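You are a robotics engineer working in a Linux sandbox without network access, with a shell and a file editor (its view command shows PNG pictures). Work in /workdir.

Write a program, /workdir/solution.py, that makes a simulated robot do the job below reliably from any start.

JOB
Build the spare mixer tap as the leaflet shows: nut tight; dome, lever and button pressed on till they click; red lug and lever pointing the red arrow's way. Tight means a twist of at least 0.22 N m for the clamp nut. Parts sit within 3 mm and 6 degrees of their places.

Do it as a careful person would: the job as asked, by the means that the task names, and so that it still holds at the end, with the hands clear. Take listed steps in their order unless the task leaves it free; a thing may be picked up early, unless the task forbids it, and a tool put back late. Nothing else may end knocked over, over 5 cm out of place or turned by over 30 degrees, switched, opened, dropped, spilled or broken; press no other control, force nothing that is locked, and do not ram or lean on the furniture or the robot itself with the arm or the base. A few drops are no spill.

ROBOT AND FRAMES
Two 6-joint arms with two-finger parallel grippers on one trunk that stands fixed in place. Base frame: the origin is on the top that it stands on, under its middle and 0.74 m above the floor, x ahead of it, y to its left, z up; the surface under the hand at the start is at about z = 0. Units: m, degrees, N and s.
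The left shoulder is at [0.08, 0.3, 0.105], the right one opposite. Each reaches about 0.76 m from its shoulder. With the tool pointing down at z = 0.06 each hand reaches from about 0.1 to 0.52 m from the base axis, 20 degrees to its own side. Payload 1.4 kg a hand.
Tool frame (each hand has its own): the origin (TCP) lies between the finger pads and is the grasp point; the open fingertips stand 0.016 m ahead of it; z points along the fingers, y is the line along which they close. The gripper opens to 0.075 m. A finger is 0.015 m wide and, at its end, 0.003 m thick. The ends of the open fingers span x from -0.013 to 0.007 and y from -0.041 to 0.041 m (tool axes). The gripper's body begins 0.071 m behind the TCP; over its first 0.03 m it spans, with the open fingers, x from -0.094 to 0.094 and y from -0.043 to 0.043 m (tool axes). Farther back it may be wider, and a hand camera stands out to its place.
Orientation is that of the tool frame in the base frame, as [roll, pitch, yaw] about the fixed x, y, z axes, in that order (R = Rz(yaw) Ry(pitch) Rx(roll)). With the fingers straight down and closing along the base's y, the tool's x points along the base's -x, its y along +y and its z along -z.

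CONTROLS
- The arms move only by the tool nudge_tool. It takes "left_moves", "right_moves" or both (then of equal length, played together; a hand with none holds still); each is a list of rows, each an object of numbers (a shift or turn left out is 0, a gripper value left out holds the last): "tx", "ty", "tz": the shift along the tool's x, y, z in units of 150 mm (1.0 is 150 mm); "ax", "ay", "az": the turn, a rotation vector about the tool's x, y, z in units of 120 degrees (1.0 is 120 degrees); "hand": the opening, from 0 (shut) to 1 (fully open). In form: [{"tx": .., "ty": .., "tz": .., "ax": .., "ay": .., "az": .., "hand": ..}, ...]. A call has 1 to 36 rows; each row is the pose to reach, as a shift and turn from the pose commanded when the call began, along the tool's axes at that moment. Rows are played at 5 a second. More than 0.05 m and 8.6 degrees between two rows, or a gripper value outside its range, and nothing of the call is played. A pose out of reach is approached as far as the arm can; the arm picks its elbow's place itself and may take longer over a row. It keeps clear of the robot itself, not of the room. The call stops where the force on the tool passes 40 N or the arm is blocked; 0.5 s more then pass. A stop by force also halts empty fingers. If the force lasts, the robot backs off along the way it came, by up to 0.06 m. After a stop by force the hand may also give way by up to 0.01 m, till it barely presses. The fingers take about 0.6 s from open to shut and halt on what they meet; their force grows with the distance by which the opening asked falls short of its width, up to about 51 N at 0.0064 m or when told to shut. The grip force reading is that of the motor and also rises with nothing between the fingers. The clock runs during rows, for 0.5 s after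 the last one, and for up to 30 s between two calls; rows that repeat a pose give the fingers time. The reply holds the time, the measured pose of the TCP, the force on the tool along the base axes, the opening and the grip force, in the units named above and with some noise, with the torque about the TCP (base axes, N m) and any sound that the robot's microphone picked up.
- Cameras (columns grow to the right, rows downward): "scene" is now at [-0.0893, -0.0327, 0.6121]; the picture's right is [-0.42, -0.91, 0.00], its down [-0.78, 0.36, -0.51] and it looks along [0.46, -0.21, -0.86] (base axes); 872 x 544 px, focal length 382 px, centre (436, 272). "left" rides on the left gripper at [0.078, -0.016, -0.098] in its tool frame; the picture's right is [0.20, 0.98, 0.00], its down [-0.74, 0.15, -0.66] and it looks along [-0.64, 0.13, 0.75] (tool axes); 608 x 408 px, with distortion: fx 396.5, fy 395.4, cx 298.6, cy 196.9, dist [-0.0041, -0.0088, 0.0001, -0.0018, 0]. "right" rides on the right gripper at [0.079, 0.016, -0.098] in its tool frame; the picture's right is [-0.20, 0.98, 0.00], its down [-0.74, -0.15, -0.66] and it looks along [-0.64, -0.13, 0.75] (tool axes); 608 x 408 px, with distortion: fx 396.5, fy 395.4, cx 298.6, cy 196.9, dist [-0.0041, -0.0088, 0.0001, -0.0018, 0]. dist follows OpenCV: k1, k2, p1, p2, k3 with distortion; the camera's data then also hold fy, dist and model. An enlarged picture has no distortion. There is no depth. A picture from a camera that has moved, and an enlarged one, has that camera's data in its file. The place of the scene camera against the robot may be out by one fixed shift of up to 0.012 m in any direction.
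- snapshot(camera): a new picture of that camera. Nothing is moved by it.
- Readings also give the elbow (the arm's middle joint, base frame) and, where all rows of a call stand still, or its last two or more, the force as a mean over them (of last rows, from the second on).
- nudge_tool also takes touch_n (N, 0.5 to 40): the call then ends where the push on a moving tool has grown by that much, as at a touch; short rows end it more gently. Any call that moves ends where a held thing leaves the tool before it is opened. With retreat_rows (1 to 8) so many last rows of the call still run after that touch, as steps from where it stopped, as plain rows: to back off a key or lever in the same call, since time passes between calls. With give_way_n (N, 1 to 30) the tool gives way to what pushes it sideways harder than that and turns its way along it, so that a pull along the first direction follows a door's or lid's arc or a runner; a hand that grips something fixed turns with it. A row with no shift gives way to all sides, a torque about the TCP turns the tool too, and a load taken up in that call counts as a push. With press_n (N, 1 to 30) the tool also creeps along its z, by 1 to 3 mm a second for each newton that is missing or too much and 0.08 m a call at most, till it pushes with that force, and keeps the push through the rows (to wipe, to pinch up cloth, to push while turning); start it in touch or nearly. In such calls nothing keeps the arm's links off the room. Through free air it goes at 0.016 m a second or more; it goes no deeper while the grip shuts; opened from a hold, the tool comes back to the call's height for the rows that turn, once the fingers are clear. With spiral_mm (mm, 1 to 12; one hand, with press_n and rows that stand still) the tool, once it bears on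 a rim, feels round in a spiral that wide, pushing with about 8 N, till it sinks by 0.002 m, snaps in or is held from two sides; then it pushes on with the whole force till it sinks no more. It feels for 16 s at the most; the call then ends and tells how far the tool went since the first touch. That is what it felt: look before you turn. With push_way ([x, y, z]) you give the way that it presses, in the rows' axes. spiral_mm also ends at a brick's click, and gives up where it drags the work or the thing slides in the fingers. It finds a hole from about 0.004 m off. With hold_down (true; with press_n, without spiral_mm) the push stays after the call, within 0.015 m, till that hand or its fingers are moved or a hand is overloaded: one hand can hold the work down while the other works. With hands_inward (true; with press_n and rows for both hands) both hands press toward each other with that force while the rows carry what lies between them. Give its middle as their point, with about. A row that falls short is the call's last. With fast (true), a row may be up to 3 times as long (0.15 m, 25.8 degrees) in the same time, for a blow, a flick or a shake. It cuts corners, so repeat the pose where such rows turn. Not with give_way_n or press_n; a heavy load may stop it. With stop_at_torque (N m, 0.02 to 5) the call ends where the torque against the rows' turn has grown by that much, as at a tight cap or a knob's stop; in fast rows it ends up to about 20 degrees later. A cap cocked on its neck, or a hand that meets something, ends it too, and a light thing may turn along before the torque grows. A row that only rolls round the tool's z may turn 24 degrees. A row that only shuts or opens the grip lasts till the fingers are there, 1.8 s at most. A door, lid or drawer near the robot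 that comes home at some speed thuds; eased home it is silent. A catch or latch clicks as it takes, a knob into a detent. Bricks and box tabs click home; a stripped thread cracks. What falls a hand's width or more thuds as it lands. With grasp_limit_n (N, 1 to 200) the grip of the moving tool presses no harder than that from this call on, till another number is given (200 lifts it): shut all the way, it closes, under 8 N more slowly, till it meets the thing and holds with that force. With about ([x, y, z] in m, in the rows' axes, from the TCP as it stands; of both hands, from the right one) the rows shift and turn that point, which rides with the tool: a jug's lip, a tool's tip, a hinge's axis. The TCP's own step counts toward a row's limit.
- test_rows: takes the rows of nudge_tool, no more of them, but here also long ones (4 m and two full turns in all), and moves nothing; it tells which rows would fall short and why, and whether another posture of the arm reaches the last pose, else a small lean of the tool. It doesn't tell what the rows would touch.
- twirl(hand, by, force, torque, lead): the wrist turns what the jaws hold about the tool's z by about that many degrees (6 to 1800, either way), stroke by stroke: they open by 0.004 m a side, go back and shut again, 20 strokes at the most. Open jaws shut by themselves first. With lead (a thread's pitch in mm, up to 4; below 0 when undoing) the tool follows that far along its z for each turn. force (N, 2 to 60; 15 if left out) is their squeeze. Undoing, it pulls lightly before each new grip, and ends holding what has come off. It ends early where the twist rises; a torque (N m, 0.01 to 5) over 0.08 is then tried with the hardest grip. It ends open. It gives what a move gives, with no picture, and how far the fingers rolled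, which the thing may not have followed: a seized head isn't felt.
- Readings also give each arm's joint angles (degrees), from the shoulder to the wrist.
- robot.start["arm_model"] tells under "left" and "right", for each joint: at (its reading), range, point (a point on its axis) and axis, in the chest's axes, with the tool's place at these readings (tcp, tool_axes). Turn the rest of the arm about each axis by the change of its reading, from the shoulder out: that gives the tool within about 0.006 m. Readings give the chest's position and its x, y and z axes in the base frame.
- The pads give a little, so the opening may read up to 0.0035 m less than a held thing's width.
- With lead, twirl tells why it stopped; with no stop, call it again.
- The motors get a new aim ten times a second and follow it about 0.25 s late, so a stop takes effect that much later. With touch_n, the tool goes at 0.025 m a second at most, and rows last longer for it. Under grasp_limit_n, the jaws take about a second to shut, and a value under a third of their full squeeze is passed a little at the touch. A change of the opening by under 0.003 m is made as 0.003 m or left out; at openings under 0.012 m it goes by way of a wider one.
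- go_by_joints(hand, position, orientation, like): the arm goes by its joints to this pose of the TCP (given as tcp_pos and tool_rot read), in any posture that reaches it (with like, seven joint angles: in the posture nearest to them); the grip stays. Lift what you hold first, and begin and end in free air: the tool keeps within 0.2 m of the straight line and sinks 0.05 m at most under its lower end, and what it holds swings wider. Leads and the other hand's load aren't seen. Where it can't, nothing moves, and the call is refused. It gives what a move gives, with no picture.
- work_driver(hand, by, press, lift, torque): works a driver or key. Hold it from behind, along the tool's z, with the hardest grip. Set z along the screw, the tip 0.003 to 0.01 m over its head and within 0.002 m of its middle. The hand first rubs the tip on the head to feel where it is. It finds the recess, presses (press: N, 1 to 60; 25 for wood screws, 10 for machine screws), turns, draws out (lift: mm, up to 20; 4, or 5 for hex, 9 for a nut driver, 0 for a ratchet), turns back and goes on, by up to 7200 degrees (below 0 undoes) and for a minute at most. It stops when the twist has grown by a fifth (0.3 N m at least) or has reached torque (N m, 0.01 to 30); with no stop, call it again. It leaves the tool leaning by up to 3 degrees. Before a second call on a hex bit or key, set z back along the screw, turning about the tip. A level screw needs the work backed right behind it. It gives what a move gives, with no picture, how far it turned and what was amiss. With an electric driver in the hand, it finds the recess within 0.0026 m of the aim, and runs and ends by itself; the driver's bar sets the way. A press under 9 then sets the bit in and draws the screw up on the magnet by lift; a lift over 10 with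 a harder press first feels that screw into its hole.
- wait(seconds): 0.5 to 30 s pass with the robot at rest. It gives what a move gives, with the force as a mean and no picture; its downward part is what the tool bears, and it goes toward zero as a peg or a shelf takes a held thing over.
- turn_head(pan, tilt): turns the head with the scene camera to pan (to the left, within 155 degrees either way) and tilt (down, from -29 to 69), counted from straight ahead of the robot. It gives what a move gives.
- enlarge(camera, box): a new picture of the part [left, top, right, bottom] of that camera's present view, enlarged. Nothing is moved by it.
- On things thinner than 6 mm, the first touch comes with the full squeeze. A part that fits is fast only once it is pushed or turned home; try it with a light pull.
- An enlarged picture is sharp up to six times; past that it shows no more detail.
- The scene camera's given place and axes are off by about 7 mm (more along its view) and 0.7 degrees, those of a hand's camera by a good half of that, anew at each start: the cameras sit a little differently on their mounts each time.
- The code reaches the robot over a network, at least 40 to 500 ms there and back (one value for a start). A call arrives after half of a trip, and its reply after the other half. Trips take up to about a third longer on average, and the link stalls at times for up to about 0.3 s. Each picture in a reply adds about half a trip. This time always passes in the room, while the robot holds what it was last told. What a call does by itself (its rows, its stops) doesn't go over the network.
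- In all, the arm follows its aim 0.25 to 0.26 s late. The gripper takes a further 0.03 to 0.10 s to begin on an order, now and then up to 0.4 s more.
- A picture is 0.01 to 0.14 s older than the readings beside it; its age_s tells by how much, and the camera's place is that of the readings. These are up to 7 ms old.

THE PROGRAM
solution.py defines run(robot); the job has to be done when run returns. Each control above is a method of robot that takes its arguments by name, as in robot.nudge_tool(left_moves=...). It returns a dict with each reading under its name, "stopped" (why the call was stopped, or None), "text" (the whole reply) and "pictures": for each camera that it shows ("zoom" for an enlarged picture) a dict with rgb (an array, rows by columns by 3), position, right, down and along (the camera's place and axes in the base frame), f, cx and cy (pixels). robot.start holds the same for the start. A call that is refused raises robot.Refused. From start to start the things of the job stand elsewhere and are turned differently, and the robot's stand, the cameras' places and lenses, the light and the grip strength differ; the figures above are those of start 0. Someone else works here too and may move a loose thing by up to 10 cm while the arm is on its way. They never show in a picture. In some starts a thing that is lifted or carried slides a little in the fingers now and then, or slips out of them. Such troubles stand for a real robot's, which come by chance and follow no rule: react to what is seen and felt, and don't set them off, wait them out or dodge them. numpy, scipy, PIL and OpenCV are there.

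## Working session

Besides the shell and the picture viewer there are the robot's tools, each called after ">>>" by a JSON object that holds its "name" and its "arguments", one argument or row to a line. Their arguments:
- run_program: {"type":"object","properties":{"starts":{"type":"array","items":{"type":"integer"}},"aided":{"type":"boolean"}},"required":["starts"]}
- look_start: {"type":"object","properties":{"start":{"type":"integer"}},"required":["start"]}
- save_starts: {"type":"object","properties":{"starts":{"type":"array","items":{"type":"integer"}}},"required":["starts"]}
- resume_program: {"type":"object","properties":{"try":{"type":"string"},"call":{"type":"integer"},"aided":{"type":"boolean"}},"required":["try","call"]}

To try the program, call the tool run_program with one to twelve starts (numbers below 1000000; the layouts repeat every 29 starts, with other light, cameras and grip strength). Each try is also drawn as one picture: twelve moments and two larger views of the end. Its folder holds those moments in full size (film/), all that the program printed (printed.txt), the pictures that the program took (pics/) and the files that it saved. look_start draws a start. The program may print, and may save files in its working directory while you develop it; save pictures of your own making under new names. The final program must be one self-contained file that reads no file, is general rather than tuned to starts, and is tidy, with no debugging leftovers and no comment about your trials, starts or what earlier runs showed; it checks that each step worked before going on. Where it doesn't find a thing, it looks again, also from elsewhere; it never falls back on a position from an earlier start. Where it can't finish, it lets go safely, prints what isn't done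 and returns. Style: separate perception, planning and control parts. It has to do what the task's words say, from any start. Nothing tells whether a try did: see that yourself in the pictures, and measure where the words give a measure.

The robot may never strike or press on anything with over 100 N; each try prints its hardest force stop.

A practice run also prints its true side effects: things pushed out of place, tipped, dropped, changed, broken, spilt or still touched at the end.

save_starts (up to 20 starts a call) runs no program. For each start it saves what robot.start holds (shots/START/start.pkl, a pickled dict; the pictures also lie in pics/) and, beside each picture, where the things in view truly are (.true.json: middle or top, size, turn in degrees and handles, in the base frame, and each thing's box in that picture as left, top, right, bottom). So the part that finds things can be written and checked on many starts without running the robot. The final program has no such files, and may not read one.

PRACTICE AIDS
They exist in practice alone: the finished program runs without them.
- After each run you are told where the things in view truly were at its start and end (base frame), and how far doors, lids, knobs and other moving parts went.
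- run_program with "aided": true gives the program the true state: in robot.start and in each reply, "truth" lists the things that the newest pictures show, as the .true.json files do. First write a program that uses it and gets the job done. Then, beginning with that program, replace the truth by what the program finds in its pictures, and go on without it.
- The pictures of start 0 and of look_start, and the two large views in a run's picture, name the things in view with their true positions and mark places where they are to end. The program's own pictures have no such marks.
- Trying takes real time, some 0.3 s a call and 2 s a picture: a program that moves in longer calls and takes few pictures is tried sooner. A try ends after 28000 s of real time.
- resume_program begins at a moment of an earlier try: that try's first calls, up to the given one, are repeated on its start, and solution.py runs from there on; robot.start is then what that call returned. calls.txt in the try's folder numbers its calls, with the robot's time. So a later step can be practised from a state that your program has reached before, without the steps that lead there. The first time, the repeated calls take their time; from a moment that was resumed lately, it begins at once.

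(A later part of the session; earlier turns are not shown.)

>>> {"name": "run_program", "arguments": {
  "starts": [134,135,136,137,138,139,140,143,144,152,157,158]
}}

```text
start 134: the program ran to its end; ended at 822 s after 527 calls; force stops 0; side effects: none; picture: runs/043_start134/film.png
truly, at the start (base frame, m): mixer tap body middle [0.311, 0.197, 0.064], turned -95.0 degrees; deck gasket middle [0.229, 0.466, 0.016], turned -21.0 degrees; deck plate middle [0.262, 0.551, 0.02], turned -21.0 degrees; bearing ring middle [0.23, -0.153, 0.004], turned 110.0 degrees; swivel spout middle [0.481, -0.118, 0.077], turned -24.0 degrees; bearing ring middle [0.351, -0.048, 0.004], turned 61.0 degrees; tap cartridge middle [0.484, 0.087, 0.026], turned -88.0 degrees; clamp nut middle [0.358, -0.251, 0.009], turned 89.0 degrees; dome cover middle [0.314, -0.146, 0.013], turned -143.0 degrees; steel lever middle [0.144, -0.068, 0.017], turned -90.0 degrees; lever button middle [0.067, 0.154, 0.005], turned 156.0 degrees; leaflet middle [0.555, 0.352, 0.133], turned -87.0 degrees; spout stand middle [0.483, -0.112, 0.029], turned -114.0 degrees; plate rest middle [0.245, 0.508, 0.007], turned -111.0 degrees
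truly, at the end (base frame, m): mixer tap body middle [0.311, 0.197, 0.064], turned -95.0 degrees; deck gasket middle [0.312, 0.197, 0.043], turned -95.0 degrees; deck plate middle [0.31, 0.197, 0.051], turned -95.0 degrees; bearing ring middle [0.311, 0.196, 0.06], turned -140.0 degrees; swivel spout middle [0.225, 0.204, 0.125], turned -95.0 degrees; bearing ring middle [0.31, 0.197, 0.11], turned 88.0 degrees; tap cartridge middle [0.31, 0.197, 0.131], turned -95.0 degrees; clamp nut middle [0.311, 0.197, 0.126], turned 110.0 degrees; dome cover middle [0.311, 0.197, 0.127], turned -147.0 degrees; steel lever middle [0.286, 0.198, 0.159], turned -95.0 degrees; lever button middle [0.311, 0.196, 0.169], turned 169.0 degrees; leaflet middle [0.555, 0.352, 0.133], turned -87.0 degrees
done 10 78 feel gask True | 105 feel deck True | 242 cartridge is not where it was. | 466 button cannot be fitted as it is held. | 527 The tap is built.

start 135: the program ran to its end; ended at 944 s after 520 calls; force stops 0; side effects: none; picture: runs/043_start135/film.png
truly, at the start (base frame, m): mixer tap body middle [0.344, 0.004, 0.064], turned -72.0 degrees; deck gasket middle [0.269, 0.254, 0.016], turned -5.0 degrees; deck plate middle [0.277, 0.345, 0.02], turned -5.0 degrees; bearing ring middle [0.322, -0.233, 0.004], turned -137.0 degrees; swivel spout middle [0.318, -0.455, 0.023], turned -8.0 degrees; bearing ring middle [0.289, -0.325, 0.004], turned 9.0 degrees; tap cartridge middle [0.235, -0.253, 0.026], turned 125.0 degrees; clamp nut middle [0.17, -0.334, 0.009], turned 145.0 degrees; dome cover middle [0.145, -0.202, 0.013], turned 124.0 degrees; steel lever middle [0.144, -0.042, 0.017], turned 177.0 degrees; lever button middle [0.175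, -0.404, 0.005], turned 65.0 degrees; plate rest middle [0.273, 0.299, 0.007], turned -95.0 degrees; leaflet middle [0.594, 0.059, 0.133], turned -89.0 degrees; flat screen middle [0.305, -0.975, 0.011], turned -90.0 degrees; spout stand middle [0.453, -0.295, 0.029], turned -90.0 degrees
truly, at the end (base frame, m): mixer tap body middle [0.344, 0.004, 0.064], turned -72.0 degrees; deck gasket middle [0.344, 0.005, 0.043], turned -72.0 degrees; deck plate middle [0.343, 0.005, 0.051], turned -72.0 degrees; bearing ring middle [0.344, 0.005, 0.06], turned -139.0 degrees; swivel spout middle [0.261, -0.02, 0.125], turned -74.0 degrees; bearing ring middle [0.343, 0.004, 0.11], turned 63.0 degrees; tap cartridge middle [0.342, 0.004, 0.131], turned -73.0 degrees; clamp nut middle [0.344, 0.004, 0.126], turned 87.0 degrees; dome cover middle [0.344, 0.004, 0.127], turned -159.0 degrees; steel lever middle [0.32, -0.003, 0.159], turned -72.0 degrees; lever button middle [0.343, 0.004, 0.169], turned -128.0 degrees
done 10 180 feel spou True | 183 feel spou True | 187 feel spou True | 291 feel clam False | 377 left arm was stopped: out of reach. | 520 The tap is built.

start 136: the program ran to its end; ended at 1168 s after 541 calls; force stops 0; side effects: none; picture: runs/043_start136/film.png
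truly, at the start (base frame, m): mixer tap body middle [0.233, 0.055, 0.064], turned -5.0 degrees; deck gasket middle [0.271, 0.276, 0.016], turned -14.0 degrees; deck plate middle [0.293, 0.365, 0.02], turned -14.0 degrees; bearing ring middle [0.382, -0.348, 0.004], turned -125.0 degrees; swivel spout middle [0.474, -0.312, 0.077], turned -3.0 degrees; bearing ring middle [0.113, -0.436, 0.004], turned -86.0 degrees; tap cartridge middle [0.211, -0.363, 0.026], turned 47.0 degrees; clamp nut middle [0.411, -0.116, 0.009], turned -73.0 degrees; dome cover middle [0.374, -0.26, 0.013], turned -159.0 degrees; steel lever middle [0.243, -0.106, 0.017], turned -97.0 degrees; lever button middle [0.289, -0.183, 0.005], turned 81.0 degrees; spout stand middle [0.474, -0.305, 0.029], turned -93.0 degrees; plate rest middle [0.282, 0.321, 0.007], turned -104.0 degrees; leaflet middle [0.571, 0.093, 0.133], turned -91.0 degrees
truly, at the end (base frame, m): mixer tap body middle [0.233, 0.055, 0.064], turned -5.0 degrees; deck gasket middle [0.233, 0.056, 0.043], turned 175.0 degrees; deck plate middle [0.233, 0.056, 0.051], turned -5.0 degrees; bearing ring middle [0.233, 0.056, 0.06], turned 19.0 degrees; swivel spout middle [0.229, -0.031, 0.125], turned -3.0 degrees; bearing ring middle [0.233, 0.055, 0.11], turned -49.0 degrees; dome cover middle [0.233, 0.055, 0.127], turned -93.0 degrees; steel lever middle [0.231, 0.031, 0.159], turned -5.0 degrees; lever button middle [0.233, 0.056, 0.169], turned 98.0 degrees
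done 10 192 stand came up with the spout. | 294 feel bear True | 541 The tap is built.

start 137: the program ran to its end; ended at 741 s after 474 calls; force stops 0; side effects: none; picture: runs/043_start137/film.png
truly, at the start (base frame, m): mixer tap body middle [0.319, 0.027, 0.064], turned -96.0 degrees; deck gasket middle [0.256, 0.286, 0.016], turned -9.0 degrees; deck plate middle [0.271, 0.377, 0.02], turned -9.0 degrees; bearing ring middle [0.148, -0.101, 0.004], turned -22.0 degrees; swivel spout middle [0.538, -0.278, 0.031], turned -84.0 degrees; bearing ring middle [0.309, -0.21, 0.004], turned -167.0 degrees; tap cartridge middle [0.451, 0.076, 0.026], turned -80.0 degrees; clamp nut middle [0.26, -0.303, 0.009], turned 25.0 degrees; dome cover middle [0.326, -0.487, 0.013], turned 17.0 degrees; steel lever middle [0.171, -0.453, 0.017], turned -34.0 degrees; lever button middle [0.16, -0.002, 0.005], turned -2.0 degrees; plate rest middle [0.264, 0.332, 0.007], turned -99.0 degrees; spout stand middle [0.463, -0.32, 0.029], turned -102.0 degrees; leaflet middle [0.604, 0.07, 0.133], turned -90.0 degrees
truly, at the end (base frame, m): mixer tap body middle [0.319, 0.027, 0.064], turned -96.0 degrees; deck gasket middle [0.319, 0.027, 0.043], turned -96.0 degrees; deck plate middle [0.319, 0.027, 0.051], turned -95.0 degrees; bearing ring middle [0.318, 0.027, 0.11], turned -35.0 degrees; swivel spout middle [0.232, 0.032, 0.125], turned -94.0 degrees; bearing ring middle [0.319, 0.026, 0.06], turned -149.0 degrees; tap cartridge middle [0.317, 0.027, 0.131], turned -95.0 degrees; clamp nut middle [0.319, 0.027, 0.126], turned 26.0 degrees; dome cover middle [0.319, 0.027, 0.127], turned 103.0 degrees; steel lever middle [0.294,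 0.029, 0.159], turned -95.0 degrees; lever button middle [0.318, 0.027, 0.169], turned -8.0 degrees
done 10 474 The tap is built.

start 138: the program ran to its end; ended at 740 s after 465 calls; force stops 0; side effects: none; picture: runs/043_start138/film.png
truly, at the start (base frame, m): mixer tap body middle [0.282, 0.014, 0.064], turned -38.0 degrees; deck gasket middle [0.269, 0.286, 0.016], turned -12.0 degrees; deck plate middle [0.288, 0.376, 0.02], turned -12.0 degrees; bearing ring middle [0.337, -0.217, 0.004], turned -140.0 degrees; swivel spout middle [0.475, -0.234, 0.024], turned -81.0 degrees; bearing ring middle [0.34, -0.451, 0.004], turned 64.0 degrees; tap cartridge middle [0.332, -0.31, 0.026], turned 3.0 degrees; clamp nut middle [0.15, -0.306, 0.009], turned 100.0 degrees; dome cover middle [0.534, -0.32, 0.013], turned -142.0 degrees; steel lever middle [0.218, -0.431, 0.017], turned 166.0 degrees; lever button middle [0.177, -0.22, 0.005], turned -152.0 degrees; plate rest middle [0.278, 0.331, 0.007], turned -102.0 degrees; leaflet middle [0.591, 0.148, 0.133], turned -88.0 degrees; spout stand middle [0.445, -0.284, 0.029], turned -89.0 degrees
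truly, at the end (base frame, m): mixer tap body middle [0.282, 0.014, 0.064], turned -38.0 degrees; deck gasket middle [0.282, 0.014, 0.043], turned -38.0 degrees; deck plate middle [0.282, 0.014, 0.051], turned -38.0 degrees; bearing ring middle [0.283, 0.014, 0.06], turned -84.0 degrees; swivel spout middle [0.228, -0.054, 0.125], turned -39.0 degrees; bearing ring middle [0.282, 0.013, 0.11], turned 147.0 degrees; tap cartridge middle [0.281, 0.013, 0.131], turned -38.0 degrees; dome cover middle [0.282, 0.014, 0.127], turned -84.0 degrees; steel lever middle [0.267, -0.006, 0.159], turned -38.0 degrees; lever button middle [0.282, 0.014, 0.169], turned -148.0 degrees
done 10 69 gasket slipped out of the fingers. | 101 feel gask True | 239 feel bear True | 465 The tap is built.

start 139: the program ran to its end; ended at 851 s after 501 calls; force stops 0; side effects: none; picture: runs/043_start139/film.png
truly, at the start (base frame, m): mixer tap body middle [0.315, 0.107, 0.064], turned -99.0 degrees; deck gasket middle [0.246, 0.382, 0.016], turned 2.0 degrees; deck plate middle [0.243, 0.474, 0.02], turned 2.0 degrees; bearing ring middle [0.163, -0.119, 0.004], turned 99.0 degrees; swivel spout middle [0.442, -0.218, 0.077], turned -1.0 degrees; bearing ring middle [0.332, -0.387, 0.004], turned 180.0 degrees; tap cartridge middle [0.091, -0.017, 0.026], turned 18.0 degrees; clamp nut middle [0.328, -0.271, 0.009], turned -54.0 degrees; dome cover middle [0.069, -0.105, 0.013], turned 67.0 degrees; steel lever middle [0.187, -0.302, 0.017], turned -93.0 degrees; lever button middle [0.568, -0.169, 0.005], turned -175.0 degrees; spout stand middle [0.441, -0.212, 0.029], turned -91.0 degrees; leaflet middle [0.575, 0.228, 0.133], turned -89.0 degrees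; plate rest middle [0.244, 0.428, 0.007], turned -88.0 degrees
truly, at the end (base frame, m): mixer tap body middle [0.315, 0.107, 0.064], turned -99.0 degrees; deck gasket middle [0.314, 0.108, 0.043], turned 81.0 degrees; deck plate middle [0.314, 0.108, 0.051], turned -99.0 degrees; bearing ring middle [0.314, 0.107, 0.11], turned 141.0 degrees; swivel spout middle [0.23, 0.121, 0.125], turned -99.0 degrees; bearing ring middle [0.315, 0.107, 0.06], turned -32.0 degrees; tap cartridge middle [0.314, 0.107, 0.131], turned -99.0 degrees; clamp nut middle [0.315, 0.107, 0.126], turned -18.0 degrees; dome cover middle [0.315, 0.107, 0.127], turned 127.0 degrees; steel lever middle [0.291, 0.111, 0.159], turned -99.0 degrees; lever button middle [0.315, 0.107, 0.169], turned -134.0 degrees
done 10 80 feel gask True | 501 The tap is built.

start 140: the program ran to its end; ended at 700 s after 456 calls; force stops 0; side effects: none; picture: runs/043_start140/film.png
truly, at the start (base frame, m): mixer tap body middle [0.32, 0.121, 0.064], turned 94.0 degrees; deck gasket middle [0.357, 0.384, 0.016], turned -16.0 degrees; deck plate middle [0.382, 0.472, 0.02], turned -16.0 degrees; bearing ring middle [0.307, -0.294, 0.004], turned -164.0 degrees; swivel spout middle [0.468, -0.307, 0.023], turned -29.0 degrees; bearing ring middle [0.46, 0.075, 0.004], turned -19.0 degrees; tap cartridge middle [0.185, 0.181, 0.026], turned 105.0 degrees; clamp nut middle [0.116, 0.023, 0.009], turned 92.0 degrees; dome cover middle [0.278, -0.098, 0.013], turned -102.0 degrees; steel lever middle [0.147, -0.167, 0.017], turned -81.0 degrees; lever button middle [0.12, 0.134, 0.005], turned -176.0 degrees; spout stand middle [0.437, -0.223, 0.029], turned -93.0 degrees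; plate rest middle [0.369, 0.428, 0.007], turned -106.0 degrees; leaflet middle [0.604, 0.17, 0.133], turned -90.0 degrees
truly, at the end (base frame, m): mixer tap body middle [0.32, 0.121, 0.064], turned 94.0 degrees; deck gasket middle [0.32, 0.122, 0.043], turned -86.0 degrees; deck plate middle [0.32, 0.121, 0.051], turned -86.0 degrees; bearing ring middle [0.32, 0.121, 0.11], turned -109.0 degrees; swivel spout middle [0.406, 0.126, 0.125], turned 93.0 degrees; bearing ring middle [0.32, 0.121, 0.06], turned -40.0 degrees; tap cartridge middle [0.322, 0.122, 0.131], turned 94.0 degrees; clamp nut middle [0.32, 0.121, 0.126], turned 69.0 degrees; dome cover middle [0.32, 0.121, 0.127], turned -78.0 degrees; steel lever middle [0.345, 0.123, 0.159], turned 94.0 degrees; lever button middle [0.32, 0.121, 0.169], turned 168.0 degrees
done 10 111 feel deck True | 122 bearing ring is not where it was. | 456 The tap is built.

start 143: the program ran to its end; ended at 847 s after 477 calls; force stops 0; side effects: none; picture: runs/043_start143/film.png
truly, at the start (base frame, m): mixer tap body middle [0.33, 0.197, 0.064], turned -95.0 degrees; deck gasket middle [0.246, 0.436, 0.016], turned -15.0 degrees; deck plate middle [0.27, 0.525, 0.02], turned -15.0 degrees; bearing ring middle [0.15, 0.177, 0.004], turned -87.0 degrees; swivel spout middle [0.47, -0.255, 0.023], turned 87.0 degrees; bearing ring middle [0.091, 0.062, 0.004], turned 140.0 degrees; tap cartridge middle [0.467, 0.174, 0.026], turned -43.0 degrees; clamp nut middle [0.367, -0.071, 0.009], turned -83.0 degrees; dome cover middle [0.395, -0.16, 0.013], turned -65.0 degrees; steel lever middle [0.166, -0.227, 0.017], turned -163.0 degrees; lever button middle [0.321, -0.134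, 0.005], turned 52.0 degrees; leaflet middle [0.602, 0.265, 0.133], turned -90.0 degrees; spout stand middle [0.488, -0.12, 0.029], turned -90.0 degrees; plate rest middle [0.258, 0.481, 0.007], turned -105.0 degrees
truly, at the end (base frame, m): mixer tap body middle [0.33, 0.197, 0.064], turned -95.0 degrees; deck gasket middle [0.331, 0.196, 0.043], turned -95.0 degrees; deck plate middle [0.329, 0.197, 0.051], turned -95.0 degrees; bearing ring middle [0.33, 0.196, 0.06], turned -115.0 degrees; swivel spout middle [0.244, 0.204, 0.125], turned -95.0 degrees; bearing ring middle [0.33, 0.197, 0.11], turned 168.0 degrees; tap cartridge middle [0.329, 0.197, 0.131], turned -95.0 degrees; dome cover middle [0.33, 0.197, 0.127], turned -90.0 degrees; steel lever middle [0.305, 0.198, 0.159], turned -94.0 degrees; lever button middle [0.33, 0.196, 0.169], turned 67.0 degrees
done 10 234 cartridge is not where it was. | 477 The tap is built.

start 144: the program ran to its end; ended at 818 s after 522 calls; force stops 0; side effects: none; picture: runs/043_start144/film.png
truly, at the start (base frame, m): mixer tap body middle [0.308, 0.118, 0.064], turned -88.0 degrees; deck gasket middle [0.264, 0.379, 0.016], turned -19.0 degrees; deck plate middle [0.294, 0.466, 0.02], turned -19.0 degrees; bearing ring middle [0.449, 0.122, 0.004], turned -176.0 degrees; swivel spout middle [0.511, -0.219, 0.077], turned -21.0 degrees; bearing ring middle [0.222, -0.285, 0.004], turned 108.0 degrees; tap cartridge middle [0.091, 0.009, 0.026], turned -30.0 degrees; clamp nut middle [0.392, -0.14, 0.009], turned 124.0 degrees; dome cover middle [0.318, -0.276, 0.013], turned 69.0 degrees; steel lever middle [0.279, -0.365, 0.017], turned 81.0 degrees; lever button middle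 [0.466, -0.062, 0.005], turned -25.0 degrees; spout stand middle [0.513, -0.213, 0.029], turned -111.0 degrees; plate rest middle [0.279, 0.423, 0.007], turned -109.0 degrees; leaflet middle [0.595, 0.16, 0.133], turned -88.0 degrees
truly, at the end (base frame, m): mixer tap body middle [0.308, 0.118, 0.064], turned -88.0 degrees; deck gasket middle [0.309, 0.119, 0.043], turned -88.0 degrees; deck plate middle [0.308, 0.118, 0.051], turned -88.0 degrees; bearing ring middle [0.308, 0.118, 0.06], turned -151.0 degrees; swivel spout middle [0.222, 0.115, 0.125], turned -88.0 degrees; bearing ring middle [0.308, 0.118, 0.11], turned -117.0 degrees; tap cartridge middle [0.307, 0.119, 0.131], turned -89.0 degrees; dome cover middle [0.308, 0.118, 0.127], turned 122.0 degrees; steel lever middle [0.283, 0.118, 0.159], turned -88.0 degrees; lever button middle [0.308, 0.119, 0.169], turned -13.0 degrees
done 10 259 clamp nut is not where it was. | 374 feel dome False | 378 feel dome False | 379 dome did not slide on. | 522 The tap is built.

start 152: the program ran to its end; ended at 764 s after 532 calls; force stops 0; side effects: none; picture: runs/043_start152/film.png
truly, at the start (base frame, m): mixer tap body middle [0.309, 0.129, 0.064], turned -89.0 degrees; deck gasket middle [0.272, 0.395, 0.016], turned -15.0 degrees; deck plate middle [0.295, 0.484, 0.02], turned -15.0 degrees; bearing ring middle [0.202, -0.29, 0.004], turned 0.0 degrees; swivel spout middle [0.496, -0.281, 0.031], turned 178.0 degrees; bearing ring middle [0.207, -0.077, 0.004], turned 115.0 degrees; tap cartridge middle [0.21, -0.187, 0.026], turned -45.0 degrees; clamp nut middle [0.441, 0.06, 0.009], turned 141.0 degrees; dome cover middle [0.105, -0.021, 0.013], turned 145.0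 degrees; steel lever middle [0.33, -0.249, 0.017], turned -103.0 degrees; lever button middle [0.18, 0.156, 0.005], turned 170.0 degrees; spout stand middle [0.484, -0.2, 0.029], turned -110.0 degrees; plate rest middle [0.284, 0.439, 0.007], turned -105.0 degrees; leaflet middle [0.595, 0.187, 0.133], turned -87.0 degrees
truly, at the end (base frame, m): mixer tap body middle [0.309, 0.129, 0.064], turned -89.0 degrees; deck gasket middle [0.308, 0.129, 0.043], turned -89.0 degrees; deck plate middle [0.308, 0.129, 0.051], turned 91.0 degrees; bearing ring middle [0.309, 0.129, 0.11], turned -31.0 degrees; swivel spout middle [0.233, 0.088, 0.125], turned -61.0 degrees; bearing ring middle [0.309, 0.129, 0.06], turned 119.0 degrees; tap cartridge middle [0.307, 0.129, 0.131], turned -89.0 degrees; clamp nut middle [0.478, 0.12, 0.009], turned 107.0 degrees; dome cover middle [0.105, -0.021, 0.013], turned 145.0 degrees; steel lever middle [0.33, -0.249, 0.017], turned -103.0 degrees; lever button middle [0.18, 0.156, 0.005], turned 170.0 degrees
done 6 92 deck plate slipped out of the fingers. | 158 feel bear True | 291 clamp nut slipped out of the fingers. | 304 clamp nut cannot be taken where it lies. | 317 clamp nut cannot be taken where it lies. | 349 clamp nut cannot be taken where it lies. | 362 clamp nut cannot be taken where it lies. | 390 clamp nut cannot be taken where it lies. | 403 clamp nut cannot be taken where it lies. | 434 clamp nut is not where it was. | 449 clamp nut cannot be taken where it lies. | 479 clamp nut cannot be taken where it lies. | 492 clamp nut cannot be taken where it lies. | 521 clamp nut cannot be taken where it lies. | 532 Stopped, as the clamp nut could not be fitted. Not done: clamp nut, dome, lever,

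start 157: the program ran to its end; ended at 856 s after 504 calls; force stops 0; side effects: none; picture: runs/043_start157/film.png
truly, at the start (base frame, m): mixer tap body middle [0.25, -0.042, 0.064], turned -94.0 degrees; deck gasket middle [0.248, 0.207, 0.016], turned 0.0 degrees; deck plate middle [0.248, 0.299, 0.02], turned 0.0 degrees; bearing ring middle [0.172, -0.301, 0.004], turned 51.0 degrees; swivel spout middle [0.41, -0.39, 0.024], turned -89.0 degrees; bearing ring middle [0.036, -0.098, 0.004], turned -6.0 degrees; tap cartridge middle [0.397, -0.033, 0.026], turned 128.0 degrees; clamp nut middle [0.387, -0.157, 0.009], turned -141.0 degrees; steel lever middle [0.188, -0.539, 0.017], turned -68.0 degrees; lever button middle [0.51, -0.236, 0.005], turned -150.0 degrees; spout stand middle [0.377, -0.38, 0.029], turned -74.0 degrees; plate rest middle [0.248, 0.253, 0.007], turned -90.0 degrees; leaflet middle [0.551, 0.008, 0.133], turned -91.0 degrees
truly, at the end (base frame, m): mixer tap body middle [0.25, -0.042, 0.064], turned -94.0 degrees; deck gasket middle [0.251, -0.041, 0.043], turned -94.0 degrees; deck plate middle [0.25, -0.041, 0.051], turned -94.0 degrees; bearing ring middle [0.25, -0.042, 0.11], turned 53.0 degrees; swivel spout middle [0.164, -0.033, 0.125], turned -96.0 degrees; bearing ring middle [0.251, -0.042, 0.06], turned 14.0 degrees; tap cartridge middle [0.249, -0.041, 0.131], turned -95.0 degrees; clamp nut middle [0.25, -0.042, 0.126], turned -130.0 degrees; dome cover middle [0.25, -0.042, 0.127], turned -67.0 degrees; steel lever middle [0.226, -0.04, 0.159], turned -94.0 degrees; lever button middle [0.251, -0.041, 0.169], turned 163.0 degrees
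done 10 504 The tap is built.

start 158: the program ran to its end; ended at 927 s after 548 calls; force stops 0; side effects: none; picture: runs/043_start158/film.png
truly, at the start (base frame, m): mixer tap body middle [0.312, 0.227, 0.064], turned -88.0 degrees; deck gasket middle [0.294, 0.481, 0.016], turned -11.0 degrees; deck plate middle [0.311, 0.571, 0.02], turned -11.0 degrees; bearing ring middle [0.44, 0.188, 0.004], turned -11.0 degrees; swivel spout middle [0.528, -0.077, 0.027], turned -108.0 degrees; bearing ring middle [0.181, 0.022, 0.004], turned -149.0 degrees; tap cartridge middle [0.159, -0.185, 0.026], turned -63.0 degrees; clamp nut middle [0.14, 0.133, 0.009], turned -136.0 degrees; dome cover middle [0.307, -0.002, 0.013], turned -86.0 degrees; steel lever middle [0.134, -0.065, 0.017], turned -67.0 degrees; lever button middle [0.616, -0.078, 0.005], turned -101.0 degrees; leaflet middle [0.604, 0.27, 0.133], turned -90.0 degrees; spout stand middle [0.527, -0.106, 0.029], turned -69.0 degrees; plate rest middle [0.303, 0.526, 0.007], turned -101.0 degrees
truly, at the end (base frame, m): mixer tap body middle [0.312, 0.227, 0.064], turned -88.0 degrees; deck gasket middle [0.312, 0.227, 0.043], turned -88.0 degrees; deck plate middle [0.312, 0.227, 0.051], turned -88.0 degrees; bearing ring middle [0.312, 0.227, 0.11], turned 64.0 degrees; swivel spout middle [0.226, 0.224, 0.125], turned -88.0 degrees; bearing ring middle [0.312, 0.226, 0.06], turned -105.0 degrees; dome cover middle [0.312, 0.227, 0.127], turned -85.0 degrees; steel lever middle [0.288, 0.226, 0.159], turned -88.0 degrees; lever button middle [0.313, 0.227, 0.169], turned -49.0 degrees
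done 10 106 feel deck True | 314 clamp nut is not where it was. | 346 feel clam False | 548 The tap is built.
```

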